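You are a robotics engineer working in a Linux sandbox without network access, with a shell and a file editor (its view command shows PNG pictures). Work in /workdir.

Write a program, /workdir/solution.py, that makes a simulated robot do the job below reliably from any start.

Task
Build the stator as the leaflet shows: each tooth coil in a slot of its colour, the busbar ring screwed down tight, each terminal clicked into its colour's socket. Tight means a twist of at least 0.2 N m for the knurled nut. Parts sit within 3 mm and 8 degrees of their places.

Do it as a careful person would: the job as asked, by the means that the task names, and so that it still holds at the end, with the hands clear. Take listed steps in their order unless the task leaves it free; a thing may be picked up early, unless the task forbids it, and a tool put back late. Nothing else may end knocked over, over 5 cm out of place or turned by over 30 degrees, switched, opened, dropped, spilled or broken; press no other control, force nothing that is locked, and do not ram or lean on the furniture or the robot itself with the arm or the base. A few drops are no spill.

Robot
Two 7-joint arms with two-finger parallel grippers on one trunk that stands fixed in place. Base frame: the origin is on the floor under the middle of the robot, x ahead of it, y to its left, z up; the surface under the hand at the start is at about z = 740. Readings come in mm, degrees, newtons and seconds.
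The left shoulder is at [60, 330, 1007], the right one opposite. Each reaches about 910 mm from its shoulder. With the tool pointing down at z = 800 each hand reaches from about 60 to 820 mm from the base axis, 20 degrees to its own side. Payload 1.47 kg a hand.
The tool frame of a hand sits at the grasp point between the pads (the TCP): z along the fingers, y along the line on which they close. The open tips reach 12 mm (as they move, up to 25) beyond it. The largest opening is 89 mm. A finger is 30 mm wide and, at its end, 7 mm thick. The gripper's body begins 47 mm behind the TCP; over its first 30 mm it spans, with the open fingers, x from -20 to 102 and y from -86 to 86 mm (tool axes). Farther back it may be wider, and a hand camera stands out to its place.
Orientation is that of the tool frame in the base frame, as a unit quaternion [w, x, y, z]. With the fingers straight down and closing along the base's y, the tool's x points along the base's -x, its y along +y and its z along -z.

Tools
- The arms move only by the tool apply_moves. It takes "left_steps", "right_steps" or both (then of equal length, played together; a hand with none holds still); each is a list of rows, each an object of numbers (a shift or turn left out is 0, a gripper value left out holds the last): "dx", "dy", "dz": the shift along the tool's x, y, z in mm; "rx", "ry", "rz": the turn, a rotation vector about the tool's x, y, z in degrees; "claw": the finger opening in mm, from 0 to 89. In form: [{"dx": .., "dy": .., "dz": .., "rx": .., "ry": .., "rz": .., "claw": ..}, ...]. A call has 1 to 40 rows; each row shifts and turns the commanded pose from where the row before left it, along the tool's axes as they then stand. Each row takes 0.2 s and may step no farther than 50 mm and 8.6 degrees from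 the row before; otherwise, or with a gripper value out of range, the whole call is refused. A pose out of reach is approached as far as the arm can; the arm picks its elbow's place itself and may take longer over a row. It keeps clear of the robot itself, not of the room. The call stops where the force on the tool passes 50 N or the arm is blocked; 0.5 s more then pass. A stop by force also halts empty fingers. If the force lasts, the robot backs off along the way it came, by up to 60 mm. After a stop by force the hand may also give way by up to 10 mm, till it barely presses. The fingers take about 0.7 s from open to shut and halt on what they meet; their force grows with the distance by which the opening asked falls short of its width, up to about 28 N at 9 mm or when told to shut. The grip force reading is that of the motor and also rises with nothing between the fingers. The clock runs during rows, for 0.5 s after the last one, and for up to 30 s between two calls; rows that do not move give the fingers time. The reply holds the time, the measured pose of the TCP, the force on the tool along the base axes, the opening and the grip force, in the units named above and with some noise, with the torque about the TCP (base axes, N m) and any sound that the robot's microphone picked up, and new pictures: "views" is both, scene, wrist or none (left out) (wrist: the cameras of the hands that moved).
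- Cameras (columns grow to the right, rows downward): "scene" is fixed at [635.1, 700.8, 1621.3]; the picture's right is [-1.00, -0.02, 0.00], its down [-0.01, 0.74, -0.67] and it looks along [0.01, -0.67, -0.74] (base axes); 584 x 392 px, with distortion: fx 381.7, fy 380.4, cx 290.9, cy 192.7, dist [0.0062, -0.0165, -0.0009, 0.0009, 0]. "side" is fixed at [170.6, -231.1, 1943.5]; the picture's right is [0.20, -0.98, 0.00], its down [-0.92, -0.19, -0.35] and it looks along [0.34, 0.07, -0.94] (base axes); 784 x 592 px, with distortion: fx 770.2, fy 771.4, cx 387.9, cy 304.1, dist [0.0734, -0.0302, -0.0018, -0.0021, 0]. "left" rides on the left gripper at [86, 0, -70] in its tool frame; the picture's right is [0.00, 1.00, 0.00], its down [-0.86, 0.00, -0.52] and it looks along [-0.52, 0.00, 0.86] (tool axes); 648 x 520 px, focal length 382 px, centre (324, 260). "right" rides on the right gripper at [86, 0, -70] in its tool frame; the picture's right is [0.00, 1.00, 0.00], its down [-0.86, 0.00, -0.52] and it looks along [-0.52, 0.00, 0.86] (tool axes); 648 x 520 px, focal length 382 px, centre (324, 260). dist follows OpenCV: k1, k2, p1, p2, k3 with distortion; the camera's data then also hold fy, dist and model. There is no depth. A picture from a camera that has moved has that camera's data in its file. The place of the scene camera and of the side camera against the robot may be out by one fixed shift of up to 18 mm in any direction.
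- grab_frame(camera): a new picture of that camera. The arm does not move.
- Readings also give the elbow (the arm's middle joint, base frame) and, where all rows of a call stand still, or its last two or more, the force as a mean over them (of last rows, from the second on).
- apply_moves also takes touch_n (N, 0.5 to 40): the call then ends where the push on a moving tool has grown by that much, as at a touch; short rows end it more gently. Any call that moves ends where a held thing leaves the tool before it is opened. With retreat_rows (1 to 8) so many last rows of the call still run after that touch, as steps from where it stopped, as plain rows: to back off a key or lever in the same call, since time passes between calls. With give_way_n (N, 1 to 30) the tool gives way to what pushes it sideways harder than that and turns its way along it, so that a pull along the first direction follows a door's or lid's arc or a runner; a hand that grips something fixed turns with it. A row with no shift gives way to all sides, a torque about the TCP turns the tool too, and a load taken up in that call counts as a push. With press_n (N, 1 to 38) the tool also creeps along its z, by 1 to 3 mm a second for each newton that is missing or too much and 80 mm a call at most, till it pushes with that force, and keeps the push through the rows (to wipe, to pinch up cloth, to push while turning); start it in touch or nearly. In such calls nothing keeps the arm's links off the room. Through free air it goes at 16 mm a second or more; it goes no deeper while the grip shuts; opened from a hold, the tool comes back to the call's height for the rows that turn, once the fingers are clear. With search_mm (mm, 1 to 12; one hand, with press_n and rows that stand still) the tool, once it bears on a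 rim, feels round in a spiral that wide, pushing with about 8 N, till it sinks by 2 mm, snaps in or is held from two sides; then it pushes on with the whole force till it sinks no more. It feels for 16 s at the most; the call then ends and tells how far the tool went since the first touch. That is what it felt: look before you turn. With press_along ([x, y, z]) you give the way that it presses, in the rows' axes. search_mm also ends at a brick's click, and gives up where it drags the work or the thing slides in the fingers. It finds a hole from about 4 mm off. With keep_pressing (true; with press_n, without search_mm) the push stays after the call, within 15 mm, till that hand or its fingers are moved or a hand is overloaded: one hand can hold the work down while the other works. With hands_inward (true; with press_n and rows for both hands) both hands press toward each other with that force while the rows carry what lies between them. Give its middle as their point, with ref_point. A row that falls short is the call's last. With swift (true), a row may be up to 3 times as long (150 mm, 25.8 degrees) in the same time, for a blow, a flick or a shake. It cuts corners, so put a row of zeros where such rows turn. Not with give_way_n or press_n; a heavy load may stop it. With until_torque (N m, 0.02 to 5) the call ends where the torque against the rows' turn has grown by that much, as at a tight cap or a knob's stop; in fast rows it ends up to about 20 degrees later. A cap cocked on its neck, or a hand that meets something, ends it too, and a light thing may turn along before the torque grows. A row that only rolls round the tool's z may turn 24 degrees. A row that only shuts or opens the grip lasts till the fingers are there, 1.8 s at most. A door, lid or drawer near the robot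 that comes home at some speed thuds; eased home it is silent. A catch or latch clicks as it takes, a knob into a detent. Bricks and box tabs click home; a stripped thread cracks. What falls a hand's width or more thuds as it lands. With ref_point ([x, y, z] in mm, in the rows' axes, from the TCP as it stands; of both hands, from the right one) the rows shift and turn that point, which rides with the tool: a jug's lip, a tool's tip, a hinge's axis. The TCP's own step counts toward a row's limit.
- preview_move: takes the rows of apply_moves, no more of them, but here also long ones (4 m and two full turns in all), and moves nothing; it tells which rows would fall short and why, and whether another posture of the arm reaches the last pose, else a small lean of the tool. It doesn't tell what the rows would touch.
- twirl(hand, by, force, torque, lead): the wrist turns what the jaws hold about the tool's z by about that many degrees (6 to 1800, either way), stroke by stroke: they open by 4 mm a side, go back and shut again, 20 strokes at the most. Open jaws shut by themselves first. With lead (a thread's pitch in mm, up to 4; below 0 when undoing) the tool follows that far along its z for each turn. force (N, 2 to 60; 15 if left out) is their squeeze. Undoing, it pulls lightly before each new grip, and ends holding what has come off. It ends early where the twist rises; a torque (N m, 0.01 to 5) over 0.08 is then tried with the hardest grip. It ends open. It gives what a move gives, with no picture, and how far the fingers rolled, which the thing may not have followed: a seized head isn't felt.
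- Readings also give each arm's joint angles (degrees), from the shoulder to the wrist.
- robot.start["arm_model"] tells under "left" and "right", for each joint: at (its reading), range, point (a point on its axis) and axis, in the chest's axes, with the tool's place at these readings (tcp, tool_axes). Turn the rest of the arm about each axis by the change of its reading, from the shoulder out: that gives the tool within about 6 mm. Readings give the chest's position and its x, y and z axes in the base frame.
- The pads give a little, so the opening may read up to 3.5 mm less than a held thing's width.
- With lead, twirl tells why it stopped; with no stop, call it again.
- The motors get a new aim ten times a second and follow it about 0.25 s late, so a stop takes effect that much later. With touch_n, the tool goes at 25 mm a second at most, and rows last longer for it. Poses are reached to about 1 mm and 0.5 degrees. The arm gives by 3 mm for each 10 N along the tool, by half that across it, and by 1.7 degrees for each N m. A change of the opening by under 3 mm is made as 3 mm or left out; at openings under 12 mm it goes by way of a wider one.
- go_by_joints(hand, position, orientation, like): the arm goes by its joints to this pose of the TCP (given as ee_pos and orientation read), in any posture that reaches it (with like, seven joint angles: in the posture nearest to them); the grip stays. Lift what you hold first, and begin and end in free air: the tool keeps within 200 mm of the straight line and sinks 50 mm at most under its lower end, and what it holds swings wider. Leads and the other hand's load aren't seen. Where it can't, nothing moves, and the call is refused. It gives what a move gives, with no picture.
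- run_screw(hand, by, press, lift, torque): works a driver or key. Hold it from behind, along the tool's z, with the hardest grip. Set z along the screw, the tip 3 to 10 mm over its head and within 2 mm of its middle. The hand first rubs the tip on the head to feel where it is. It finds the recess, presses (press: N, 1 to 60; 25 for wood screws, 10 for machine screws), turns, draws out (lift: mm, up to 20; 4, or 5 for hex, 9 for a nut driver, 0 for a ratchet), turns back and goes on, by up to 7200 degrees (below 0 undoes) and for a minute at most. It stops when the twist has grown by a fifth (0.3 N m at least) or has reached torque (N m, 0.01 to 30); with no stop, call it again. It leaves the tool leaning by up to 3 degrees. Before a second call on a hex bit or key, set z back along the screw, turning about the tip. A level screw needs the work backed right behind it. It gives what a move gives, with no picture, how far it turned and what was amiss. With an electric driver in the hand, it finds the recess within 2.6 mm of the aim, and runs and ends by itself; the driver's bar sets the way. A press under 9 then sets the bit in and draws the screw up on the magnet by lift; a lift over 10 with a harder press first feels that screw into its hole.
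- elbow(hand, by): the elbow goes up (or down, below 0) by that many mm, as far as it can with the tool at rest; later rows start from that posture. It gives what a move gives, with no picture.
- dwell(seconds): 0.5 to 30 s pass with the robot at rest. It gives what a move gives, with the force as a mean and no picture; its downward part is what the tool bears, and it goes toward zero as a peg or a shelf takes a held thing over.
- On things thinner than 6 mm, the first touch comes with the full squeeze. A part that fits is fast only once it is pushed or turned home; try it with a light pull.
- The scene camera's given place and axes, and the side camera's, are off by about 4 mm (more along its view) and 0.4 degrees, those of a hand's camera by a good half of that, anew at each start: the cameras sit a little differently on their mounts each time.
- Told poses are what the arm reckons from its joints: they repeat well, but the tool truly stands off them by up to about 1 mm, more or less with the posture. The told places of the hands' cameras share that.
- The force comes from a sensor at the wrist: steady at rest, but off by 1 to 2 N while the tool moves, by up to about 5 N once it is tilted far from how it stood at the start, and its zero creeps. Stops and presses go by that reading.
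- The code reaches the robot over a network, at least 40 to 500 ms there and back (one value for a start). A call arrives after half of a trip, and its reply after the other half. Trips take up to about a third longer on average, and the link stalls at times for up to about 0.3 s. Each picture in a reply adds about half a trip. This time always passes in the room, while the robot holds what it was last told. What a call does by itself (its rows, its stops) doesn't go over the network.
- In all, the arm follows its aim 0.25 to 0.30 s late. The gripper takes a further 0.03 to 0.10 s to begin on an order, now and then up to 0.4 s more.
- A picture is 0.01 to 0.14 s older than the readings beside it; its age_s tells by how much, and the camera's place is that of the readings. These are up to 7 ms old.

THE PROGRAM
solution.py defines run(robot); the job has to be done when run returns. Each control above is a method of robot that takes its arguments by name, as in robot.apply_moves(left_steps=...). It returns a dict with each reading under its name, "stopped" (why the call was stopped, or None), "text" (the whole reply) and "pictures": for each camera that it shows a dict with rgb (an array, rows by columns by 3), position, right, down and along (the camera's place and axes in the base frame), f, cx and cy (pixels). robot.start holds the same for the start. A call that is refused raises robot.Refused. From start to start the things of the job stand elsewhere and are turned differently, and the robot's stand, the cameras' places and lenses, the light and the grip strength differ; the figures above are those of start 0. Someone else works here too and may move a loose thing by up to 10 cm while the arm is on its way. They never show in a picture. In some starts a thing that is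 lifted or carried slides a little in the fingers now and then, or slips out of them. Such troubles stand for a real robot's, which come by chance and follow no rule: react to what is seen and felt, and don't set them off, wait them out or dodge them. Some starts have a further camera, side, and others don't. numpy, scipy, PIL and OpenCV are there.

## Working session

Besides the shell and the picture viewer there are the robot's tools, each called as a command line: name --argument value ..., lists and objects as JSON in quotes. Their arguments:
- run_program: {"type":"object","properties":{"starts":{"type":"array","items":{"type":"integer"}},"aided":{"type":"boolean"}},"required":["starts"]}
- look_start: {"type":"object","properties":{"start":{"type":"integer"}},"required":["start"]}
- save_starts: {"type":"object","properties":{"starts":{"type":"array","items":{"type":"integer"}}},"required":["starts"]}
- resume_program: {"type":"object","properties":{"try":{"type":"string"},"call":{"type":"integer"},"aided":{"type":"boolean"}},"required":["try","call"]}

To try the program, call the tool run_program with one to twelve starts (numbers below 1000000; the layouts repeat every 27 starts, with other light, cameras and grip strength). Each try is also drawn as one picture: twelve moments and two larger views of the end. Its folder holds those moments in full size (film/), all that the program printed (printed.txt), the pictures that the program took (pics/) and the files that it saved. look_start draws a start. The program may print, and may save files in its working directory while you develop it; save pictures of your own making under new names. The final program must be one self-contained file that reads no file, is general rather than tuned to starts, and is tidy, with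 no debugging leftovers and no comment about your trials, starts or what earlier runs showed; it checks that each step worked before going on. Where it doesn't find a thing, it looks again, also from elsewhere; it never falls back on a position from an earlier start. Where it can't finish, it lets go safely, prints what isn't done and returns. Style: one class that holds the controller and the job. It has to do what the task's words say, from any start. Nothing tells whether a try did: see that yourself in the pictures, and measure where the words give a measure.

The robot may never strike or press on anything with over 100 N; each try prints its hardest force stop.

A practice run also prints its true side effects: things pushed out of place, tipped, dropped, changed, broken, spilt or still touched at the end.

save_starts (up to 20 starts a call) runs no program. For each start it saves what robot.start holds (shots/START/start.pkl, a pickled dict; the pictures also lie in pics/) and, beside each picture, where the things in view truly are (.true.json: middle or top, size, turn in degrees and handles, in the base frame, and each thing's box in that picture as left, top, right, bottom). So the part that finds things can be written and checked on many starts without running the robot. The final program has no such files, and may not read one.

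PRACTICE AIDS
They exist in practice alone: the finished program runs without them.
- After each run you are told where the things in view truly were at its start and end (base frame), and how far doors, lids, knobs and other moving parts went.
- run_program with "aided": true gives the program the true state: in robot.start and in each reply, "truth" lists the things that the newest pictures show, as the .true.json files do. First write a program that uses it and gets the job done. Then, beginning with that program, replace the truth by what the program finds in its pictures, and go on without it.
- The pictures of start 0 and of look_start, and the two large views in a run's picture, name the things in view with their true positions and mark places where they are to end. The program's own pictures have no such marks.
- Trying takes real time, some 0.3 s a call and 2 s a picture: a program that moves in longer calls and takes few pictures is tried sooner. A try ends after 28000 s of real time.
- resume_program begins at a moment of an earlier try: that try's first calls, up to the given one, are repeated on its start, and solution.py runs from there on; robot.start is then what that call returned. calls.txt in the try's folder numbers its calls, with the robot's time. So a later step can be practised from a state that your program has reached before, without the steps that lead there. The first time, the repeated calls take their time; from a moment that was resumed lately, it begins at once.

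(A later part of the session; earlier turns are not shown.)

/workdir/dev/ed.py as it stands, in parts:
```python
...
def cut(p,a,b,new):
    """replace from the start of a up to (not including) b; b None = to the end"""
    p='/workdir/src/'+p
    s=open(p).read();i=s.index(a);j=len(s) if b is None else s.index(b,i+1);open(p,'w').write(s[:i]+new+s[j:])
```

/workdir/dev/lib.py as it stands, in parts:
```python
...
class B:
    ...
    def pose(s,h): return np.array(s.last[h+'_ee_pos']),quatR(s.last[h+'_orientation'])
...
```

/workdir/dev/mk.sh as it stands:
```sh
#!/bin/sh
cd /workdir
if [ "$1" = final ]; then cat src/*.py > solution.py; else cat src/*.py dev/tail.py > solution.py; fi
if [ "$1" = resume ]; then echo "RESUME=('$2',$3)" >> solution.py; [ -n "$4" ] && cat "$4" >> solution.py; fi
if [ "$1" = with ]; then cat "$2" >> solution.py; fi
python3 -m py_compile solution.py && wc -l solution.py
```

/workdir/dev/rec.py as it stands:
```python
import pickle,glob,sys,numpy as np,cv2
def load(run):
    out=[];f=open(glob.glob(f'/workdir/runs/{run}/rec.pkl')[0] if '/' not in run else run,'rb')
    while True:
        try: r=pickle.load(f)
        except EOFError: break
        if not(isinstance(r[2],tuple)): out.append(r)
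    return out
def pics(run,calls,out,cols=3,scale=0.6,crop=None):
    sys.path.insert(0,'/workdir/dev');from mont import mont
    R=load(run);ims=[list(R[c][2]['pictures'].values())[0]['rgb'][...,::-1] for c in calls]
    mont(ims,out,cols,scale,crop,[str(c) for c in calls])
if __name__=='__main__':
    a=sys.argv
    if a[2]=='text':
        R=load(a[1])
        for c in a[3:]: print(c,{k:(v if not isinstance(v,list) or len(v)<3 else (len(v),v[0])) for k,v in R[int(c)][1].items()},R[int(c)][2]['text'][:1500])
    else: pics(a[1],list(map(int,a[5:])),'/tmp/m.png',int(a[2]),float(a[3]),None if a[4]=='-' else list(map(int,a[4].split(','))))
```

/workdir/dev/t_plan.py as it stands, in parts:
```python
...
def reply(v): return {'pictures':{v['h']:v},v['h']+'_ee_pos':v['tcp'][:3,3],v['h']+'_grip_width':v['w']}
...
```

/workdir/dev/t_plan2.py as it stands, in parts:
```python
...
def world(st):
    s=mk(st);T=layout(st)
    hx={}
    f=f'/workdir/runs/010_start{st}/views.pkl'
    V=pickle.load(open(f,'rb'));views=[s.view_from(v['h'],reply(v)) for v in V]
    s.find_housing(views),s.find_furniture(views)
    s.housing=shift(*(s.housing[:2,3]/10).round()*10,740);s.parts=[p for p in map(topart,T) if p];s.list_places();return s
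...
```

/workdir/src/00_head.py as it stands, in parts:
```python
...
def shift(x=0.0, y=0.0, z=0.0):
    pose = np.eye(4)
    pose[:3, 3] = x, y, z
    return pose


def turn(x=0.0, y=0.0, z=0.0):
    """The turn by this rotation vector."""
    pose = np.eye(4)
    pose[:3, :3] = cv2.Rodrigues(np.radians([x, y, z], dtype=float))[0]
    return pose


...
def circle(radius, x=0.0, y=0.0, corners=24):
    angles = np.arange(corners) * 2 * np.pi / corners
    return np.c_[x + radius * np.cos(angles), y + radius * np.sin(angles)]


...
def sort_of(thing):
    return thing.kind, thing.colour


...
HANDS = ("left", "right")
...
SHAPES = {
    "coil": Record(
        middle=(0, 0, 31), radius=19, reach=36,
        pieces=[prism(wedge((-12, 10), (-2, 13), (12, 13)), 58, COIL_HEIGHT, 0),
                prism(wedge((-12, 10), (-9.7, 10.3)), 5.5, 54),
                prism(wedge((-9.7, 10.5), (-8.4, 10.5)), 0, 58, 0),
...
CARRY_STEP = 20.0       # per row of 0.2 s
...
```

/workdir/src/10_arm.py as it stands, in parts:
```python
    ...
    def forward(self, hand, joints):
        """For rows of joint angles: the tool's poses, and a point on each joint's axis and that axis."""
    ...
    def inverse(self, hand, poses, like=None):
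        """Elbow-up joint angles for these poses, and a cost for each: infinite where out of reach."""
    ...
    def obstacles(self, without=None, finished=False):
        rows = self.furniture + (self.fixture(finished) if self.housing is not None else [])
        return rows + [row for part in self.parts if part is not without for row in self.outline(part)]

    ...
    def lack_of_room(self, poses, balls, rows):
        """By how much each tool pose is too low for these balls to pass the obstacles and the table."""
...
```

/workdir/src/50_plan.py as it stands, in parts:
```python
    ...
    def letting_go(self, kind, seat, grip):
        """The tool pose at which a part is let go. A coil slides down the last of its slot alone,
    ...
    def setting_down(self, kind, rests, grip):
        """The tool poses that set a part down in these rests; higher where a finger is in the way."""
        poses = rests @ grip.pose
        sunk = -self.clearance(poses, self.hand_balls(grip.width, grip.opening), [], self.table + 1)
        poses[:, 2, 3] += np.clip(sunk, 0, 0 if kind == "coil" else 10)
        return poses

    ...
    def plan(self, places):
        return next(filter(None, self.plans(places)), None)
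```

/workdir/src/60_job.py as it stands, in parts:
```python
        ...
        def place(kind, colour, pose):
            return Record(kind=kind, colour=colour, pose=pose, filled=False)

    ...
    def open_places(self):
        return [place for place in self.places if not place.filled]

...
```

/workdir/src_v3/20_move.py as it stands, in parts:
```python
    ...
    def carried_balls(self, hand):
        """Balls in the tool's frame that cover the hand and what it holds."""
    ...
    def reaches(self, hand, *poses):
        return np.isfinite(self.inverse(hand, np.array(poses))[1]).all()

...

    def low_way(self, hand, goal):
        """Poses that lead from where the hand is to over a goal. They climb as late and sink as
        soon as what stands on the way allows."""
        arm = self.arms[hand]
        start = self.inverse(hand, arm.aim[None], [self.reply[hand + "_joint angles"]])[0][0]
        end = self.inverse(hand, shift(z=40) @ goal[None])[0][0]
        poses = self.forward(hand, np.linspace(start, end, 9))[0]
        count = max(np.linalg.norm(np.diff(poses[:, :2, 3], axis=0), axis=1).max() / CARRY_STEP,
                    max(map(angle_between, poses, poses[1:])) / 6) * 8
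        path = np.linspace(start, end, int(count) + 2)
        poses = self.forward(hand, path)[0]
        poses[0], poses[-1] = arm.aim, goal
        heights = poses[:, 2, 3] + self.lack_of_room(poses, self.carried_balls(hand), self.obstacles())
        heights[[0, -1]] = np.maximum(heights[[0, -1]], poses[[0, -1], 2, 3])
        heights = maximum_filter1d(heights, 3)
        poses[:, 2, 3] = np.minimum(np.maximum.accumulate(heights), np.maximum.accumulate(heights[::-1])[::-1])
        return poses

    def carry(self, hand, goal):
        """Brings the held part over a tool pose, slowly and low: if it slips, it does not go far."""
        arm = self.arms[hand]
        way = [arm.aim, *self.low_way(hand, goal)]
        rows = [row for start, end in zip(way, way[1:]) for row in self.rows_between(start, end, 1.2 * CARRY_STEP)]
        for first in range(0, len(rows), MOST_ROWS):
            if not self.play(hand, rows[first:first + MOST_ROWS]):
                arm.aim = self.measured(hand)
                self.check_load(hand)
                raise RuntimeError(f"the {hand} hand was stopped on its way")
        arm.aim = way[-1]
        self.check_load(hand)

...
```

View /tmp/m.png

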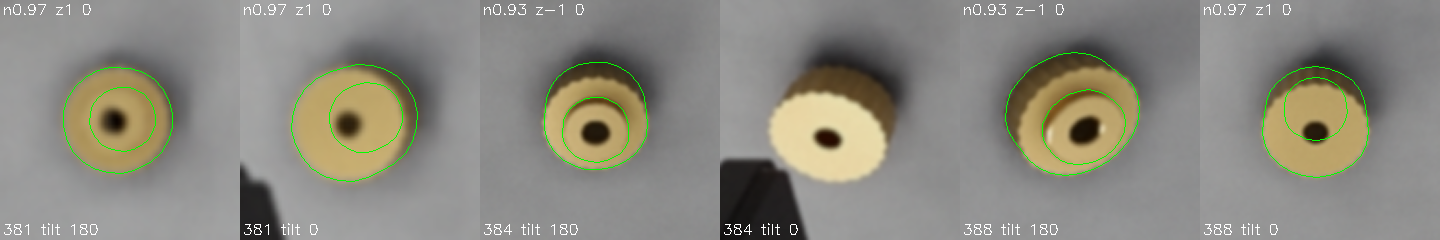

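```bash
cd /workdir && cat dev/drops.py dev/sum.py; python3 dev/drops.py 01 020 021 024 2>&1 | cut -c1-170 | head -70
```

```text
import sys,glob,re
for pat in sys.argv[1:]:
  for d in sorted(glob.glob(f'/workdir/runs/{pat}*')):
    L=open(d+'/log.txt').read().split('\n')
    for i,l in enumerate(L):
        if 'slipped' in l and l.startswith('PRINT'):
            C=[x for x in L[:i] if x[:1].isdigit()];j=max(k for k,x in enumerate(C) if 'pick>set_claw' in x)
            P=lambda x:[round(float(v)) for v in re.search(r'p=\[(.*?)\]',x)[1].split(',')];T=lambda x:int(re.search(r't=(\d+)',x)[1])
            print(d.split('/')[-1],l.split()[3],C[-1].split()[0],C[-1].split()[3][-24:],'grip',P(C[j]),'prev',P(C[-2]),T(C[-2])-T(C[j]),'stop',P(C[-1]),T(C[-1])-T(C[j]),'STOP' in C[-1])
import sys,glob,re
for pat in sys.argv[1:]:
  for d in sorted(glob.glob(f'/workdir/runs/{pat}*')):
    L=open(d+'/log.txt').read().split('\n');o=[];last='';feel={};dr=[];tries={}
    for l in L:
        if l[:1].isdigit():
            last=l
            if 'heard' in l and 'snap' not in l: o.append(f"{l.split()[0]}:{l.split('heard: ')[1][:6]}")
            m=re.search(r'insert_(\w+)>sink>rise',l)
            if m: tries[m[1]]=tries.get(m[1],0)+1
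        elif l.startswith('PRINT Trouble'):
            w=last.split();o.append(f"{w[0]}:{l[15:].replace('the ','')[:34]}"+(f"@{w[3].split('>')[0]}" if 'slipped' in l else ''))
        elif l.startswith('DBG FEEL'): feel.setdefault(l.split()[2][:3].replace('coi','c').replace('rin','r').replace('nut','n'),[]).append(float(l.split()[3]))
        elif l.startswith('DBG DROOP'): dr.append(l.split()[2]+('/'+l.split()[-1][:-1] if 'tilt' in l else ''))
        elif l.startswith(('REFUSED','Traceback')): o.append(l[:60])
    print(d.split('/')[-1],'OK' if 'PRINT The stator is built.' in L else 'FAIL','; '.join(o),'| feel',{k:(min(v),max(v)) for k,v in feel.items()},'droop',' '.join(dr),'retries',tries)
Traceback (most recent call last):
  File "/workdir/dev/drops.py", line 4, in <module>
    L=open(d+'/log.txt').read().split('\n')
      ~~~~^^^^^^^^^^^^^^
FileNotFoundError: [Errno 2] No such file or directory: '/workdir/runs/010_start1/log.txt'
```

```bash
cd /workdir && python3 dev/drops.py 020 021 024 2>&1 | cut -c1-170 | head -70; df -h /workdir | tail -1; du -sh runs
```

```text
020_start58 terminal 409 rt>set_down>travel>swing grip [373, 428, 768] prev [374, 428, 895] 3 stop [374, 428, 895] 4 True
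020_start62 coil 76 carry_over>travel>swing grip [421, -209, 816] prev [420, -209, 941] 2 stop [563, -83, 965] 4 True
020_start62 coil 113 ick>rise_clear>rise>line grip [748, 156, 818] prev [749, 156, 830] 1 stop [749, 156, 932] 2 True
020_start62 coil 182 ick>rise_clear>rise>line grip [391, 1, 816] prev [391, 1, 828] 1 stop [391, 0, 921] 2 True
020_start71 coil 114 carry_over>travel>swing grip [485, 333, 816] prev [484, 333, 942] 3 stop [608, 111, 961] 4 True
020_start72 coil 131 carry_over>travel>swing grip [462, 453, 815] prev [462, 453, 942] 3 stop [541, 124, 943] 5 True
020_start72 coil 202 rt>set_down>travel>swing grip [346, 83, 770] prev [474, 27, 920] 5 stop [554, -107, 904] 8 True
020_start72 coil 300 ick>rise_clear>rise>line grip [524, -77, 770] prev [524, -77, 781] 1 stop [524, -77, 875] 3 True
020_start75 terminal 244 rt>set_down>travel>swing grip [716, 102, 768] prev [716, 102, 894] 2 stop [595, -65, 894] 4 True
020_start75 nut 335 carry_over>travel>swing grip [684, 474, 766] prev [684, 474, 892] 2 stop [608, 43, 892] 4 True
020_start77 coil 145 ick>rise_clear>rise>line grip [717, 44, 817] prev [716, 43, 829] 1 stop [716, 43, 943] 3 True
020_start77 terminal 408 ick>rise_clear>rise>line grip [758, 137, 768] prev [757, 136, 780] 1 stop [757, 136, 891] 3 True
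020_start78 coil 78 carry_over>travel>swing grip [369, 194, 816] prev [369, 193, 942] 3 stop [547, -77, 945] 5 True
020_start78 coil 307 rt>set_down>travel>swing grip [520, 105, 772] prev [520, 105, 897] 2 stop [556, 94, 919] 6 True
020_start78 terminal 762 ick>rise_clear>rise>line grip [597, 115, 768] prev [597, 115, 780] 1 stop [597, 114, 872] 3 True
020_start79 coil 115 ick>rise_clear>rise>line grip [550, -301, 816] prev [549, -301, 828] 1 stop [550, -301, 917] 2 True
021_start14 nut 271 move_part>set_down>carry grip [848, 166, 770] prev [848, 165, 782] 1 stop [766, 165, 808] 3 True
024_start15 coil 115 carry_over>carry grip [666, 525, 816] prev [666, 526, 827] 1 stop [689, 439, 835] 3 True
024_start15 terminal 422 move_part>set_down>carry grip [721, 131, 767] prev [721, 131, 779] 1 stop [572, 250, 787] 4 True
024_start15 terminal 436 carry_over>carry grip [550, 249, 768] prev [550, 249, 780] 2 stop [597, 100, 910] 6 True
/dev/vda        252G  8.2G   73G  11% /
6.1G	runs
```

```bash
cd /workdir && cp -r src src_v4 && cat > /tmp/e.py <<'EOF'
import sys;sys.path.insert(0,'/workdir/dev')
from ed import *
cut('20_move.py','    def low_way(self, hand, goal):','    def carry(self, hand, goal):','''    def way_round(self, hand, start, end, berth):
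        """Evenly spaced postures from one to another, and tool poses like theirs that give the
        housing's axis this berth with the held part, but for the way out and the way in."""
        load = self.arms[hand].load
        shares = np.linspace(0, 1, 200)
        poses = self.forward(hand, start + np.outer(shares, end - start))[0]
        spokes = (poses @ np.linalg.inv(load.grip) @ shift(*SHAPES[load.kind].middle) - self.housing)[:, :2, 3]
        radii, angles = np.hypot(*spokes.T), np.unwrap(np.arctan2(*spokes.T))
        funnels = np.min([radii[at] + 2 * berth * np.abs(angles - angles[at]) for at in (0, -1)], 0)
        points = poses[:, :2, 3] + spokes * np.maximum(0, np.minimum(berth, funnels) / radii - 1)[:, None]
        rows = np.r_[0, np.cumsum(np.maximum(np.linalg.norm(np.diff(points, axis=0), axis=1) / CARRY_STEP,
                                             np.array(list(map(angle_between, poses, poses[1:]))) / 6) + 1e-6)]
        marks = np.linspace(0, rows[-1], int(rows[-1]) + 2)
        path = start + np.outer(np.interp(marks, rows, shares), end - start)
        poses = self.forward(hand, path)[0]
        poses[:, :2, 3] = np.transpose([np.interp(marks, rows, values) for values in points.T])
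        return path, poses

    def low_way(self, hand, goal):
        """Poses that lead from where the hand is to over a goal. They climb as late and sink as soon
        as what stands on the way allows, and keep a small part off the open stator if the arm can."""
        arm = self.arms[hand]
        start = self.inverse(hand, arm.aim[None], [self.reply[hand + "_joint angles"]])[0][0]
        end = self.inverse(hand, shift(z=40) @ goal[None])[0][0]
        for berth in (0,) if arm.load.kind == "ring" else (130, 100, 0):
            path, poses = self.way_round(hand, start, end, berth)
            poses[0], poses[-1] = arm.aim, goal
            heights = poses[:, 2, 3] + self.lack_of_room(poses, self.carried_balls(hand), self.obstacles())
            heights[[0, -1]] = np.maximum(heights[[0, -1]], poses[[0, -1], 2, 3])
            heights = maximum_filter1d(heights, 3)
            poses[:, 2, 3] = np.minimum(np.maximum.accumulate(heights), np.maximum.accumulate(heights[::-1])[::-1])
            if np.isfinite(self.inverse(hand, poses, path)[1]).all():
                break
        return poses

''')
EOF
python3 /tmp/e.py && dev/mk.sh && cat dev/off.py dev/t_plan2.py | head -60
```

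```text
1654 solution.py
import sys,pickle,time,glob;sys.path.insert(0,'/workdir/dev')
exec(''.join(open(f).read() for f in sorted(glob.glob('/workdir/src/*.py'))))
from rec import load
Refused=KeyError
class R: Refused=KeyError
def mk(rec):
    r=R();r.start=rec[0][2];return StatorBuilder(r)
def topart(t):
    k=[k for k in SHAPES if k in t['name']]
    if not k or 'holder' in t['name']: return None
    k=k[0];c=([c for c in COLOURS if t['name'].startswith(c)]+[None])[0];P=shift(*t['centre'][:2],740)@turn(z=t['yaw'] if k!='nut' else 0)
    P=P@{'coil':shift(-2.9),'ring':shift(-5,-13.4),'nut':np.eye(4),'terminal':shift(-16.75)@SHAPES['terminal'].rests[0]}[k]
    return Record(kind=k,colour=c,pose=P,level=740.)
class Replay:
    Refused=KeyError
    def __init__(s,rec): s.rec=rec;s.start=rec[0][2];s.n=0
    def __getattr__(s,name):
        def call(**kw):
            s.n+=1;assert s.rec[s.n][0]==name,(s.n,name);return s.rec[s.n][2]
        return call
def bearings(rec):
    """offline bearings from the recorded pictures"""
    s=mk(rec);P=[(i,list(r[2]['pictures'])[0],r[2]) for i,r in enumerate(rec) if i and r[2].get('pictures')]
    it=iter(P);s.used=0
    def look_from(hand,pose):
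        i,h,r=next(it);s.used=i;assert h==hand,(i,h,hand);return s.view_from(h,r)
    s.look_from=look_from;s.park=lambda h:None;s.feel_rim=lambda h:None
    s.get_bearings();s.list_places();return s
def vw(s,rec,i): return s.view_from(list(rec[i][2]['pictures'])[0],rec[i][2])
exec(open('/workdir/dev/t_plan.py').read().split("if __name__")[0])
import json
def world(st):
    s=mk(st);T=layout(st)
    hx={}
    f=f'/workdir/runs/010_start{st}/views.pkl'
    V=pickle.load(open(f,'rb'));views=[s.view_from(v['h'],reply(v)) for v in V]
    s.find_housing(views),s.find_furniture(views)
    s.housing=shift(*(s.housing[:2,3]/10).round()*10,740);s.parts=[p for p in map(topart,T) if p];s.list_places();return s
if __name__=='__main__':
  for st in map(int,sys.argv[1:]):
    s=world(st);o=[];t0=time.time()
    nv=[len(s.viewpoints(h,apply(s.housing,(0,0,62)),245,[(-150,-12),(-80,12),(0,35),(0,0),(80,12),(150,-12),(50,35),(-50,35),(0,55)])) for h in HANDS]
    while todo:=s.open_places():
        pl=s.plan([p for p in todo if sort_of(p)==sort_of(todo[0])])
        if pl is None: o.append('FAIL'+todo[0].kind);todo[0].filled=True;continue
        pl.place=getattr(pl,'place',None)
        if hasattr(pl,'slide'): pl.rest=shift(*pl.slide)@pl.part.pose;pl.cost=99
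        pit=round(pitch_of(pl.part.pose@pl.grip.pose))
        o.append(f"{'*' if pl.place is None else ''}{pl.part.kind[0]}{pl.hand[0].upper()}{pit}/{pl.cost:.1f}")
        if pl.place is None: pl.part.pose=pl.rest
        else: pl.place.filled=True;s.parts=[p for p in s.parts if p is not pl.part]
        if len(o)>34: break
    print(st,nv,' '.join(o),round(time.time()-t0,1))
```

```bash
cd /workdir && cat > dev/t_way.py <<'EOF'
exec(open('/workdir/dev/t_plan2.py').read().split("\nif __name__")[0])
ims=[]
for st in map(int,sys.argv[1:]):
    s=world(st);o=[];im=np.full((500,700,3),255,np.uint8);s.reply=dict(s.reply)
    px=lambda p:(int(350-p[1]*0.6),int(560-p[0]*0.6))
    cv2.circle(im,px(s.housing[:3,3]),48,(0,0,0),1)
    for h in HANDS: s.arms[h].housing=s.housing
    while todo:=s.open_places():
        pl=s.plan([p for p in todo if sort_of(p)==sort_of(todo[0])])
        if pl is None: todo[0].filled=True;continue
        arm=s.arms[pl.hand];arm.aim=shift(z=12)@pl.part.pose@pl.grip.pose
        s.reply[pl.hand+'_joint angles']=s.inverse(pl.hand,arm.aim[None])[0][0];s.reply[pl.hand+'_grip_width']=pl.grip.width
        arm.load=Record(kind=pl.part.kind,colour=pl.part.colour,width=pl.grip.width,grip=pl.grip.pose)
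        s.parts=[p for p in s.parts if p is not pl.part];k=pl.part.kind
        goal=shift(z=40*(k=='terminal'))@s.letting_go(k,s.housing@pl.place.pose@turn(z=pl.spin),pl.grip) if hasattr(pl,'place') else s.setting_down(k,pl.rest[None],pl.grip)[0]
        used=[];f=s.way_round;s.way_round=lambda *a:(used.append(a[-1]),f(*a))[1]
        t0=time.time();P=s.low_way(pl.hand,goal);dt=time.time()-t0;del s.way_round
        C=(P@np.linalg.inv(pl.grip.pose)@shift(*SHAPES[k].middle))[:,:3,3]
        cv2.polylines(im,[np.array([px(c) for c in C])],False,{'coil':(200,0,0),'ring':(0,160,0),'nut':(0,160,200),'terminal':(0,0,220)}[k],1)
        o.append(f"{k[0]}{used[-1]}/{len(P)}"+('' if s.reaches(pl.hand,*P) else '!'))
        arm.load=None
        if hasattr(pl,'place'): pl.place.filled=True
        else: pl.part.pose=pl.rest;s.parts.append(pl.part)
        if len(o)>34: break
    print(st,' '.join(o),round(dt,2));ims.append(im)
while len(ims)%2: ims.append(ims[0]*0)
cv2.imwrite('/tmp/m.png',np.vstack([np.hstack(ims[i:i+2]) for i in range(0,len(ims),2)]))
EOF
grep -n "score" dev/off.py; sed -i 's/return Record(kind=k,colour=c,pose=P,level=740.)/return Record(kind=k,colour=c,pose=P,level=740.,score=1.)/' dev/off.py; python3 dev/t_way.py 1 2 3 4 2>&1 | tail -8 | cut -c1-260
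```

```text
1 c100/22 c130/19 c130/21 c130/21 c100/22 c130/27 c130/24 c130/31 c130/10 c130/26 r0/12 r0/21 n100/29 n130/11 t130/24 t130/33 t130/36 t130/30 0.03
2 c130/29 c0/26 c130/21 c130/25 c130/22 c130/22 c130/31 c130/40 c130/15 c130/14 r0/33 n130/19 n0/15 t130/29 t0/21 t130/6 t0/23 t130/37 0.03
3 c130/9 c130/20 c130/9 c130/25 c130/34 c130/12 c130/26 c130/23 c130/45 c130/35 r0/24 n130/9 n130/34 t130/18 t100/23 t130/14 t0/29 t130/16 t130/33 0.03
4 c130/13 c130/26 c130/15 c130/24 c130/9 c130/16 c130/40 c130/33 c0/13 c130/25 t130/12 r0/23 n130/17 n130/29 t130/11 t130/41 t130/11 t0/19 t100/27 0.04
```

View /tmp/m.png

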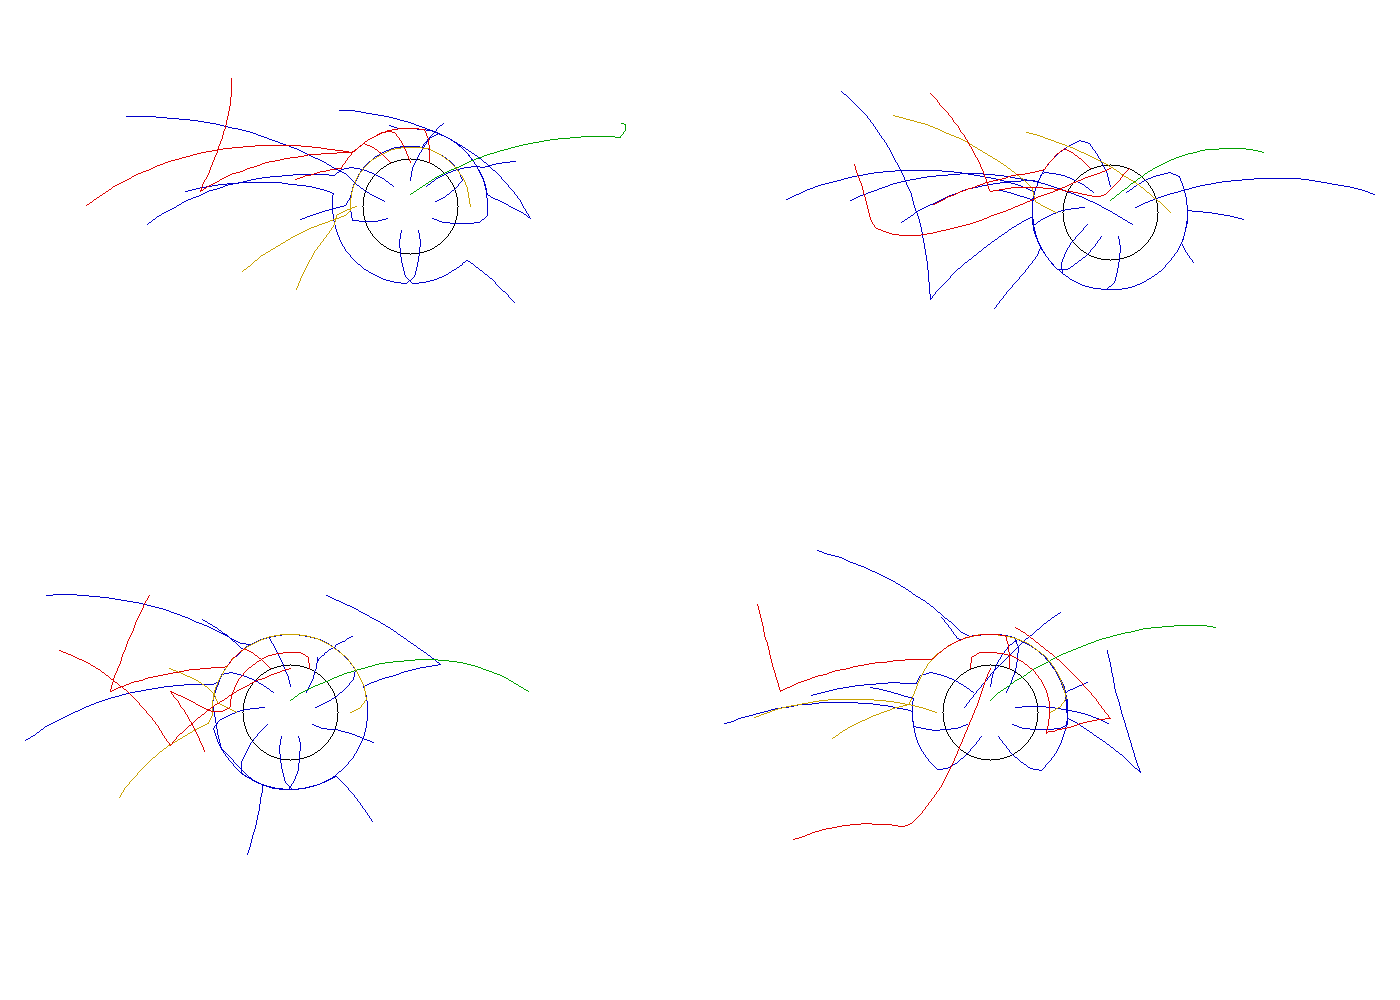

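run_program --starts '[100,101,102,103,104,105,106,107,108,109]' --aided true

```text
start 100: the program ran to its end; ended at 1214 s after 411 calls; force stops 0; side effects: none; picture: runs/026_start100/film.png
truly, at the start (base frame, mm): red tooth coil middle [370.0, 256.0, 771.0], turned 22.0 degrees; yellow tooth coil middle [516.0, -313.0, 771.0], turned 9.0 degrees; blue tooth coil middle [677.0, 268.0, 771.0], turned -20.0 degrees; red tooth coil middle [648.0, -444.0, 771.0], turned 122.0 degrees; yellow tooth coil middle [461.0, -79.0, 771.0], turned 87.0 degrees; blue tooth coil middle [683.0, 350.0, 771.0], turned 164.0 degrees; red tooth coil middle [581.0, 378.0, 771.0], turned -105.0 degrees; yellow tooth coil middle [623.0, 85.0, 771.0], turned -54.0 degrees; blue tooth coil middle [560.0, -400.0, 771.0], turned -122.0 degrees; busbar ring middle [866.0, -399.0, 746.0], turned 103.0 degrees; knurled nut middle [470.0, 68.0, 747.0], turned -127.0 degrees; knurled nut middle [787.0, 232.0, 747.0], turned -62.0 degrees; red terminal middle [764.0, 340.0, 747.0], turned -34.0 degrees; yellow terminal middle [717.0, -51.0, 747.0], turned 107.0 degrees; blue terminal middle [619.0, 282.0, 747.0], turned -76.0 degrees
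truly, at the end (base frame, mm): red tooth coil middle [557.0, -140.0, 785.0], turned -120.0 degrees; yellow tooth coil middle [588.0, -145.0, 785.0], turned -79.0 degrees; blue tooth coil middle [537.0, -115.0, 785.0], turned -159.0 degrees; red tooth coil middle [557.0, -60.0, 785.0], turned 120.0 degrees; yellow tooth coil middle [537.0, -84.0, 785.0], turned 161.0 degrees; blue tooth coil middle [588.0, -55.0, 785.0], turned 80.0 degrees; red tooth coil middle [627.0, -100.0, 785.0], turned 0.0 degrees; yellow tooth coil middle [615.0, -70.0, 785.0], turned 39.0 degrees; blue tooth coil middle [616.0, -129.0, 785.0], turned -40.0 degrees; busbar ring middle [593.0, -104.0, 822.0], turned -90.0 degrees; knurled nut middle [580.0, -10.0, 835.0], turned -153.0 degrees; knurled nut middle [580.0, -200.0, 835.0], turned -143.0 degrees; red terminal middle [652.0, -67.0, 835.0], turned 91.0 degrees; yellow terminal middle [652.0, -99.0, 835.0], turned 121.0 degrees; blue terminal middle [652.0, -131.0, 835.0], turned -164.0 degrees
The stator is built.
calls 411 t 1214 cpu 33 troubles 0

start 101: the program ran to its end; ended at 1847 s after 823 calls; force stops 0; side effects: none; picture: runs/026_start101/film.png
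truly, at the start (base frame, mm): red tooth coil middle [509.0, 193.0, 771.0], turned 152.0 degrees; yellow tooth coil middle [437.0, -374.0, 771.0], turned -70.0 degrees; blue tooth coil middle [874.0, 279.0, 771.0], turned -16.0 degrees; red tooth coil middle [743.0, -123.0, 771.0], turned -34.0 degrees; yellow tooth coil middle [781.0, 225.0, 771.0], turned -133.0 degrees; blue tooth coil middle [635.0, 227.0, 771.0], turned -157.0 degrees; red tooth coil middle [503.0, 248.0, 771.0], turned 40.0 degrees; yellow tooth coil middle [464.0, 478.0, 771.0], turned -42.0 degrees; blue tooth coil middle [559.0, -254.0, 771.0], turned 11.0 degrees; busbar ring middle [718.0, -334.0, 746.0], turned -91.0 degrees; knurled nut middle [733.0, 417.0, 747.0], turned 164.0 degrees; knurled nut middle [572.0, 494.0, 747.0], turned 129.0 degrees; red terminal middle [790.0, 338.0, 747.0], turned 148.0 degrees; yellow terminal middle [767.0, 135.0, 747.0], turned -80.0 degrees; blue terminal middle [672.0, 164.0, 747.0], turned 35.0 degrees; terminal holder middle [715.0, 260.0, 747.0], turned -90.0 degrees
truly, at the end (base frame, mm): red tooth coil middle [557.0, -40.0, 785.0], turned -120.0 degrees; yellow tooth coil middle [588.0, -45.0, 785.0], turned -79.0 degrees; blue tooth coil middle [588.0, 46.0, 785.0], turned 82.0 degrees; red tooth coil middle [557.0, 40.0, 785.0], turned 120.0 degrees; yellow tooth coil middle [616.0, 29.0, 785.0], turned 42.0 degrees; blue tooth coil middle [537.0, -16.0, 785.0], turned -160.0 degrees; red tooth coil middle [627.0, 0.0, 785.0], turned 0.0 degrees; yellow tooth coil middle [537.0, 16.0, 785.0], turned 160.0 degrees; blue tooth coil middle [616.0, -30.0, 785.0], turned -40.0 degrees; busbar ring middle [593.0, -5.0, 822.0], turned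 -90.0 degrees; knurled nut middle [580.0, -100.0, 835.0], turned 99.0 degrees; knurled nut middle [580.0, 90.0, 835.0], turned 54.0 degrees; red terminal middle [810.0, 66.0, 747.0], turned 179.0 degrees; yellow terminal middle [652.0, 0.0, 835.0], turned 74.0 degrees; blue terminal middle [652.0, -32.0, 835.0], turned -114.0 degrees
Not done: red terminal.
calls 823 t 1847 cpu 84 troubles 1

start 102: the program ran to its end; ended at 1555 s after 773 calls; force stops 0; side effects: none; picture: runs/026_start102/film.png
truly, at the start (base frame, mm): red tooth coil middle [635.0, 281.0, 771.0], turned -37.0 degrees; yellow tooth coil middle [565.0, -95.0, 771.0], turned 15.0 degrees; blue tooth coil middle [597.0, 633.0, 771.0], turned 69.0 degrees; red tooth coil middle [618.0, -251.0, 771.0], turned 84.0 degrees; yellow tooth coil middle [540.0, 536.0, 771.0], turned -120.0 degrees; blue tooth coil middle [499.0, 395.0, 771.0], turned -4.0 degrees; red tooth coil middle [762.0, 4.0, 771.0], turned -115.0 degrees; yellow tooth coil middle [779.0, 126.0, 771.0], turned -89.0 degrees; blue tooth coil middle [624.0, -74.0, 771.0], turned 130.0 degrees; busbar ring middle [799.0, -284.0, 746.0], turned 45.0 degrees; knurled nut middle [651.0, 431.0, 747.0], turned 92.0 degrees; knurled nut middle [505.0, 481.0, 747.0], turned -19.0 degrees; red terminal middle [725.0, 102.0, 747.0], turned 2.0 degrees; yellow terminal middle [719.0, 489.0, 747.0], turned -152.0 degrees; blue terminal middle [741.0, 198.0, 747.0], turned -136.0 degrees
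truly, at the end (base frame, mm): red tooth coil middle [557.0, 60.0, 785.0], turned -121.0 degrees; yellow tooth coil middle [616.0, 130.0, 785.0], turned 41.0 degrees; blue tooth coil middle [588.0, 146.0, 785.0], turned 82.0 degrees; red tooth coil middle [557.0, 140.0, 785.0], turned 120.0 degrees; yellow tooth coil middle [537.0, 116.0, 785.0], turned 160.0 degrees; blue tooth coil middle [390.0, 303.0, 753.0], turned 80.0 degrees; red tooth coil middle [626.0, 100.0, 785.0], turned -1.0 degrees; yellow tooth coil middle [588.0, 54.0, 785.0], turned -81.0 degrees; blue tooth coil middle [537.0, 85.0, 785.0], turned -159.0 degrees; busbar ring middle [799.0, -284.0, 746.0], turned 45.0 degrees; knurled nut middle [651.0, 431.0, 747.0], turned 92.0 degrees; knurled nut middle [505.0, 481.0, 747.0], turned -19.0 degrees; red terminal middle [725.0, 102.0, 747.0], turned 2.0 degrees; yellow terminal middle [719.0, 489.0, 747.0], turned -152.0 degrees; blue terminal middle [741.0, 198.0, 747.0], turned -136.0 degrees
Not done: blue coil, ring, nut, nut, blue terminal, yellow terminal, red terminal.
calls 773 t 1555 cpu 334 troubles 29

start 103: the program ran to its end; ended at 1067 s after 367 calls; force stops 0; side effects: none; picture: runs/026_start103/film.png
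truly, at the start (base frame, mm): red tooth coil middle [662.0, 187.0, 771.0], turned 138.0 degrees; yellow tooth coil middle [584.0, -122.0, 771.0], turned 113.0 degrees; blue tooth coil middle [433.0, 174.0, 771.0], turned -17.0 degrees; red tooth coil middle [486.0, -308.0, 771.0], turned 60.0 degrees; yellow tooth coil middle [439.0, 287.0, 771.0], turned -180.0 degrees; blue tooth coil middle [560.0, 378.0, 771.0], turned -148.0 degrees; red tooth coil middle [648.0, 521.0, 771.0], turned 19.0 degrees; yellow tooth coil middle [650.0, 469.0, 771.0], turned 84.0 degrees; blue tooth coil middle [416.0, -55.0, 771.0], turned -40.0 degrees; busbar ring middle [825.0, -284.0, 746.0], turned 107.0 degrees; knurled nut middle [606.0, 315.0, 747.0], turned 14.0 degrees; knurled nut middle [786.0, 404.0, 747.0], turned 53.0 degrees; red terminal middle [427.0, 114.0, 747.0], turned -135.0 degrees; yellow terminal middle [586.0, 234.0, 747.0], turned -21.0 degrees; blue terminal middle [735.0, 438.0, 747.0], turned 78.0 degrees
truly, at the end (base frame, mm): red tooth coil middle [626.0, 50.0, 785.0], turned 0.0 degrees; yellow tooth coil middle [537.0, 66.0, 785.0], turned 160.0 degrees; blue tooth coil middle [588.0, 96.0, 785.0], turned 79.0 degrees; red tooth coil middle [557.0, 90.0, 785.0], turned 121.0 degrees; yellow tooth coil middle [588.0, 4.0, 785.0], turned -80.0 degrees; blue tooth coil middle [536.0, 35.0, 785.0], turned -159.0 degrees; red tooth coil middle [557.0, 10.0, 785.0], turned -120.0 degrees; yellow tooth coil middle [616.0, 80.0, 785.0], turned 40.0 degrees; blue tooth coil middle [616.0, 21.0, 785.0], turned -40.0 degrees; busbar ring middle [593.0, 46.0, 822.0], turned -90.0 degrees; knurled nut middle [580.0, 140.0, 835.0], turned -25.0 degrees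; knurled nut middle [580.0, -50.0, 835.0], turned -6.0 degrees; red terminal middle [652.0, 83.0, 835.0], turned 91.0 degrees; yellow terminal middle [652.0, 51.0, 835.0], turned 132.0 degrees; blue terminal middle [652.0, 19.0, 835.0], turned -119.0 degrees
The stator is built.
calls 367 t 1067 cpu 28 troubles 0

start 104: the program ran to its end; ended at 1141 s after 430 calls; force stops 0; side effects: none; picture: runs/026_start104/film.png
truly, at the start (base frame, mm): red tooth coil middle [706.0, -35.0, 771.0], turned -59.0 degrees; yellow tooth coil middle [556.0, -254.0, 771.0], turned -78.0 degrees; blue tooth coil middle [511.0, 437.0, 771.0], turned -147.0 degrees; red tooth coil middle [445.0, -310.0, 771.0], turned 137.0 degrees; yellow tooth coil middle [561.0, 247.0, 771.0], turned -130.0 degrees; blue tooth coil middle [631.0, 379.0, 771.0], turned -6.0 degrees; red tooth coil middle [416.0, 102.0, 771.0], turned -128.0 degrees; yellow tooth coil middle [720.0, 47.0, 771.0], turned 92.0 degrees; blue tooth coil middle [736.0, -142.0, 771.0], turned 149.0 degrees; busbar ring middle [778.0, -338.0, 746.0], turned -67.0 degrees; knurled nut middle [492.0, 383.0, 747.0], turned -85.0 degrees; knurled nut middle [703.0, 401.0, 747.0], turned -74.0 degrees; red terminal middle [836.0, 349.0, 747.0], turned 77.0 degrees; yellow terminal middle [761.0, 137.0, 747.0], turned 96.0 degrees; blue terminal middle [651.0, 302.0, 747.0], turned -29.0 degrees
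truly, at the end (base frame, mm): red tooth coil middle [626.0, 1.0, 785.0], turned -2.0 degrees; yellow tooth coil middle [588.0, -45.0, 785.0], turned -81.0 degrees; blue tooth coil middle [536.0, -15.0, 785.0], turned -159.0 degrees; red tooth coil middle [557.0, 40.0, 785.0], turned 121.0 degrees; yellow tooth coil middle [536.0, 16.0, 785.0], turned 160.0 degrees; blue tooth coil middle [616.0, -30.0, 785.0], turned -40.0 degrees; red tooth coil middle [557.0, -40.0, 785.0], turned -120.0 degrees; yellow tooth coil middle [615.0, 30.0, 785.0], turned 40.0 degrees; blue tooth coil middle [588.0, 46.0, 785.0], turned 80.0 degrees; busbar ring middle [593.0, -4.0, 822.0], turned -90.0 degrees; knurled nut middle [580.0, -100.0, 835.0], turned -146.0 degrees; knurled nut middle [580.0, 90.0, 835.0], turned -125.0 degrees; red terminal middle [652.0, 33.0, 835.0], turned 75.0 degrees; yellow terminal middle [652.0, 1.0, 835.0], turned 61.0 degrees; blue terminal middle [652.0, -31.0, 835.0], turned -118.0 degrees
The stator is built.
calls 430 t 1141 cpu 36 troubles 1

start 105: the program ran to its end; ended at 1263 s after 448 calls; force stops 0; side effects: none; picture: runs/026_start105/film.png
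truly, at the start (base frame, mm): red tooth coil middle [372.0, 192.0, 771.0], turned -12.0 degrees; yellow tooth coil middle [542.0, -399.0, 771.0], turned 130.0 degrees; blue tooth coil middle [600.0, 455.0, 771.0], turned 33.0 degrees; red tooth coil middle [601.0, -266.0, 771.0], turned -32.0 degrees; yellow tooth coil middle [572.0, 209.0, 771.0], turned -145.0 degrees; blue tooth coil middle [858.0, 277.0, 771.0], turned -155.0 degrees; red tooth coil middle [417.0, 39.0, 771.0], turned 76.0 degrees; yellow tooth coil middle [755.0, -1.0, 771.0], turned -49.0 degrees; blue tooth coil middle [741.0, -176.0, 771.0], turned -79.0 degrees; busbar ring middle [722.0, -462.0, 746.0], turned 134.0 degrees; knurled nut middle [647.0, 71.0, 747.0], turned -165.0 degrees; knurled nut middle [631.0, 287.0, 747.0], turned 173.0 degrees; red terminal middle [526.0, 137.0, 747.0], turned -160.0 degrees; yellow terminal middle [783.0, 273.0, 747.0], turned -8.0 degrees; blue terminal middle [797.0, 236.0, 747.0], turned -165.0 degrees; terminal holder middle [715.0, 160.0, 747.0], turned -90.0 degrees
truly, at the end (base frame, mm): red tooth coil middle [557.0, -140.0, 785.0], turned -120.0 degrees; yellow tooth coil middle [536.0, -84.0, 785.0], turned 160.0 degrees; blue tooth coil middle [588.0, -54.0, 785.0], turned 80.0 degrees; red tooth coil middle [626.0, -99.0, 785.0], turned -2.0 degrees; yellow tooth coil middle [615.0, -71.0, 785.0], turned 40.0 degrees; blue tooth coil middle [537.0, -116.0, 785.0], turned -160.0 degrees; red tooth coil middle [557.0, -59.0, 785.0], turned 120.0 degrees; yellow tooth coil middle [588.0, -145.0, 785.0], turned -82.0 degrees; blue tooth coil middle [616.0, -129.0, 785.0], turned -41.0 degrees; busbar ring middle [593.0, -105.0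, 822.0], turned -90.0 degrees; knurled nut middle [580.0, -10.0, 835.0], turned 155.0 degrees; knurled nut middle [580.0, -200.0, 835.0], turned 41.0 degrees; red terminal middle [652.0, -67.0, 835.0], turned 91.0 degrees; yellow terminal middle [652.0, -99.0, 835.0], turned -178.0 degrees; blue terminal middle [652.0, -131.0, 835.0], turned -110.0 degrees
The stator is built.
calls 448 t 1263 cpu 32 troubles 2

start 106: the program ran to its end; ended at 1084 s after 401 calls; force stops 0; side effects: none; picture: runs/026_start106/film.png
truly, at the start (base frame, mm): red tooth coil middle [584.0, 283.0, 771.0], turned 61.0 degrees; yellow tooth coil middle [549.0, -304.0, 771.0], turned -82.0 degrees; blue tooth coil middle [500.0, 404.0, 771.0], turned -33.0 degrees; red tooth coil middle [637.0, -284.0, 771.0], turned 155.0 degrees; yellow tooth coil middle [686.0, 145.0, 771.0], turned 24.0 degrees; blue tooth coil middle [653.0, 219.0, 771.0], turned 8.0 degrees; red tooth coil middle [593.0, 85.0, 771.0], turned -139.0 degrees; yellow tooth coil middle [853.0, 223.0, 771.0], turned 118.0 degrees; blue tooth coil middle [512.0, -457.0, 771.0], turned -168.0 degrees; busbar ring middle [757.0, -405.0, 746.0], turned -85.0 degrees; knurled nut middle [480.0, 74.0, 747.0], turned -99.0 degrees; knurled nut middle [734.0, 262.0, 747.0], turned -132.0 degrees; red terminal middle [738.0, 344.0, 747.0], turned -151.0 degrees; yellow terminal middle [811.0, -18.0, 747.0], turned 2.0 degrees; blue terminal middle [596.0, 201.0, 747.0], turned -58.0 degrees
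truly, at the end (base frame, mm): red tooth coil middle [676.0, -100.0, 785.0], turned 2.0 degrees; yellow tooth coil middle [638.0, -145.0, 785.0], turned -81.0 degrees; blue tooth coil middle [587.0, -115.0, 785.0], turned -160.0 degrees; red tooth coil middle [607.0, -60.0, 785.0], turned 121.0 degrees; yellow tooth coil middle [587.0, -84.0, 785.0], turned 160.0 degrees; blue tooth coil middle [638.0, -54.0, 785.0], turned 80.0 degrees; red tooth coil middle [607.0, -140.0, 785.0], turned -121.0 degrees; yellow tooth coil middle [666.0, -70.0, 785.0], turned 40.0 degrees; blue tooth coil middle [665.0, -129.0, 785.0], turned -40.0 degrees; busbar ring middle [643.0, -104.0, 822.0], turned -90.0 degrees; knurled nut middle [630.0, -200.0, 835.0], turned -154.0 degrees; knurled nut middle [630.0, -10.0, 835.0], turned -123.0 degrees; red terminal middle [702.0, -67.0, 835.0], turned 111.0 degrees; yellow terminal middle [702.0, -99.0, 835.0], turned 87.0 degrees; blue terminal middle [702.0, -131.0, 835.0], turned 106.0 degrees
The stator is built.
calls 401 t 1084 cpu 30 troubles 0

start 107: the program ran to its end; ended at 1646 s after 650 calls; force stops 0; side effects: none; picture: runs/026_start107/film.png
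truly, at the start (base frame, mm): red tooth coil middle [472.0, 25.0, 771.0], turned 154.0 degrees; yellow tooth coil middle [675.0, -8.0, 771.0], turned 14.0 degrees; blue tooth coil middle [445.0, 438.0, 771.0], turned 178.0 degrees; red tooth coil middle [733.0, 92.0, 771.0], turned -134.0 degrees; yellow tooth coil middle [445.0, 646.0, 771.0], turned -5.0 degrees; blue tooth coil middle [583.0, 488.0, 771.0], turned 11.0 degrees; red tooth coil middle [728.0, 211.0, 771.0], turned -102.0 degrees; yellow tooth coil middle [540.0, 628.0, 771.0], turned -71.0 degrees; blue tooth coil middle [356.0, 4.0, 771.0], turned -57.0 degrees; busbar ring middle [649.0, -172.0, 746.0], turned -133.0 degrees; knurled nut middle [698.0, 582.0, 747.0], turned 13.0 degrees; knurled nut middle [567.0, 352.0, 747.0], turned 87.0 degrees; red terminal middle [778.0, 178.0, 747.0], turned -125.0 degrees; yellow terminal middle [824.0, 460.0, 747.0], turned -106.0 degrees; blue terminal middle [608.0, 585.0, 747.0], turned -117.0 degrees
truly, at the end (base frame, mm): red tooth coil middle [557.0, 240.0, 785.0], turned 120.0 degrees; yellow tooth coil middle [615.0, 229.0, 785.0], turned 41.0 degrees; blue tooth coil middle [616.0, 170.0, 785.0], turned -40.0 degrees; red tooth coil middle [626.0, 200.0, 785.0], turned 1.0 degrees; yellow tooth coil middle [588.0, 154.0, 785.0], turned -80.0 degrees; blue tooth coil middle [588.0, 246.0, 785.0], turned 80.0 degrees; red tooth coil middle [557.0, 160.0, 785.0], turned -120.0 degrees; yellow tooth coil middle [536.0, 215.0, 785.0], turned 159.0 degrees; blue tooth coil middle [537.0, 184.0, 785.0], turned -161.0 degrees; busbar ring middle [593.0, 196.0, 822.0], turned -90.0 degrees; knurled nut middle [580.0, 100.0, 835.0], turned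 -53.0 degrees; knurled nut middle [580.0, 290.0, 835.0], turned -9.0 degrees; red terminal middle [652.0, 233.0, 835.0], turned 78.0 degrees; yellow terminal middle [652.0, 201.0, 835.0], turned 159.0 degrees; blue terminal middle [652.0, 169.0, 835.0], turned -106.0 degrees
The stator is built.
calls 650 t 1646 cpu 54 troubles 9

start 108: the program ran to its end; ended at 1124 s after 380 calls; force stops 0; side effects: none; picture: runs/026_start108/film.png
truly, at the start (base frame, mm): red tooth coil middle [773.0, 2.0, 771.0], turned -135.0 degrees; yellow tooth coil middle [440.0, -283.0, 771.0], turned 118.0 degrees; blue tooth coil middle [519.0, 333.0, 771.0], turned 179.0 degrees; red tooth coil middle [456.0, -123.0, 771.0], turned 55.0 degrees; yellow tooth coil middle [509.0, 176.0, 771.0], turned 2.0 degrees; blue tooth coil middle [681.0, 292.0, 771.0], turned 106.0 degrees; red tooth coil middle [785.0, 90.0, 771.0], turned 74.0 degrees; yellow tooth coil middle [591.0, 181.0, 771.0], turned -169.0 degrees; blue tooth coil middle [481.0, -345.0, 771.0], turned -112.0 degrees; busbar ring middle [736.0, -505.0, 746.0], turned 120.0 degrees; knurled nut middle [637.0, 379.0, 747.0], turned -25.0 degrees; knurled nut middle [628.0, 241.0, 747.0], turned 174.0 degrees; red terminal middle [563.0, 72.0, 747.0], turned 112.0 degrees; yellow terminal middle [542.0, 250.0, 747.0], turned 89.0 degrees; blue terminal middle [592.0, 330.0, 747.0], turned -77.0 degrees
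truly, at the end (base frame, mm): red tooth coil middle [557.0, -140.0, 785.0], turned -121.0 degrees; yellow tooth coil middle [536.0, -84.0, 785.0], turned 159.0 degrees; blue tooth coil middle [537.0, -116.0, 785.0], turned -160.0 degrees; red tooth coil middle [557.0, -60.0, 785.0], turned 122.0 degrees; yellow tooth coil middle [588.0, -145.0, 785.0], turned -81.0 degrees; blue tooth coil middle [588.0, -54.0, 785.0], turned 80.0 degrees; red tooth coil middle [626.0, -100.0, 785.0], turned 0.0 degrees; yellow tooth coil middle [616.0, -70.0, 785.0], turned 40.0 degrees; blue tooth coil middle [616.0, -130.0, 785.0], turned -40.0 degrees; busbar ring middle [594.0, -105.0, 822.0], turned -90.0 degrees; knurled nut middle [580.0, -10.0, 835.0], turned -82.0 degrees; knurled nut middle [580.0, -200.0, 835.0], turned 24.0 degrees; red terminal middle [653.0, -68.0, 835.0], turned 115.0 degrees; yellow terminal middle [653.0, -100.0, 835.0], turned 104.0 degrees; blue terminal middle [653.0, -132.0, 835.0], turned -164.0 degrees
The stator is built.
calls 380 t 1123 cpu 41 troubles 0

start 109: the program ran to its end; ended at 1049 s after 391 calls; force stops 0; side effects: none; picture: runs/026_start109/film.png
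truly, at the start (base frame, mm): red tooth coil middle [723.0, -69.0, 771.0], turned -118.0 degrees; yellow tooth coil middle [431.0, -272.0, 771.0], turned 28.0 degrees; blue tooth coil middle [736.0, 372.0, 771.0], turned -153.0 degrees; red tooth coil middle [730.0, -155.0, 771.0], turned 24.0 degrees; yellow tooth coil middle [562.0, 337.0, 771.0], turned -7.0 degrees; blue tooth coil middle [615.0, 271.0, 771.0], turned -83.0 degrees; red tooth coil middle [747.0, 18.0, 771.0], turned -159.0 degrees; yellow tooth coil middle [567.0, 79.0, 771.0], turned -97.0 degrees; blue tooth coil middle [666.0, -278.0, 771.0], turned -65.0 degrees; busbar ring middle [721.0, -458.0, 746.0], turned -88.0 degrees; knurled nut middle [451.0, 90.0, 747.0], turned -138.0 degrees; knurled nut middle [481.0, 180.0, 747.0], turned -14.0 degrees; red terminal middle [591.0, 439.0, 747.0], turned -38.0 degrees; yellow terminal middle [634.0, 90.0, 747.0], turned -119.0 degrees; blue terminal middle [802.0, 197.0, 747.0], turned -137.0 degrees
truly, at the end (base frame, mm): red tooth coil middle [557.0, -140.0, 785.0], turned -119.0 degrees; yellow tooth coil middle [537.0, -84.0, 785.0], turned 159.0 degrees; blue tooth coil middle [588.0, -54.0, 785.0], turned 82.0 degrees; red tooth coil middle [557.0, -60.0, 785.0], turned 120.0 degrees; yellow tooth coil middle [615.0, -70.0, 785.0], turned 40.0 degrees; blue tooth coil middle [537.0, -116.0, 785.0], turned -162.0 degrees; red tooth coil middle [627.0, -100.0, 785.0], turned 0.0 degrees; yellow tooth coil middle [588.0, -145.0, 785.0], turned -79.0 degrees; blue tooth coil middle [615.0, -130.0, 785.0], turned -39.0 degrees; busbar ring middle [594.0, -105.0, 822.0], turned -90.0 degrees; knurled nut middle [580.0, -10.0, 835.0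], turned -172.0 degrees; knurled nut middle [580.0, -200.0, 835.0], turned -85.0 degrees; red terminal middle [653.0, -68.0, 835.0], turned 89.0 degrees; yellow terminal middle [653.0, -100.0, 835.0], turned 89.0 degrees; blue terminal middle [653.0, -132.0, 835.0], turned -104.0 degrees
The stator is built.
calls 391 t 1049 cpu 27 troubles 0
```

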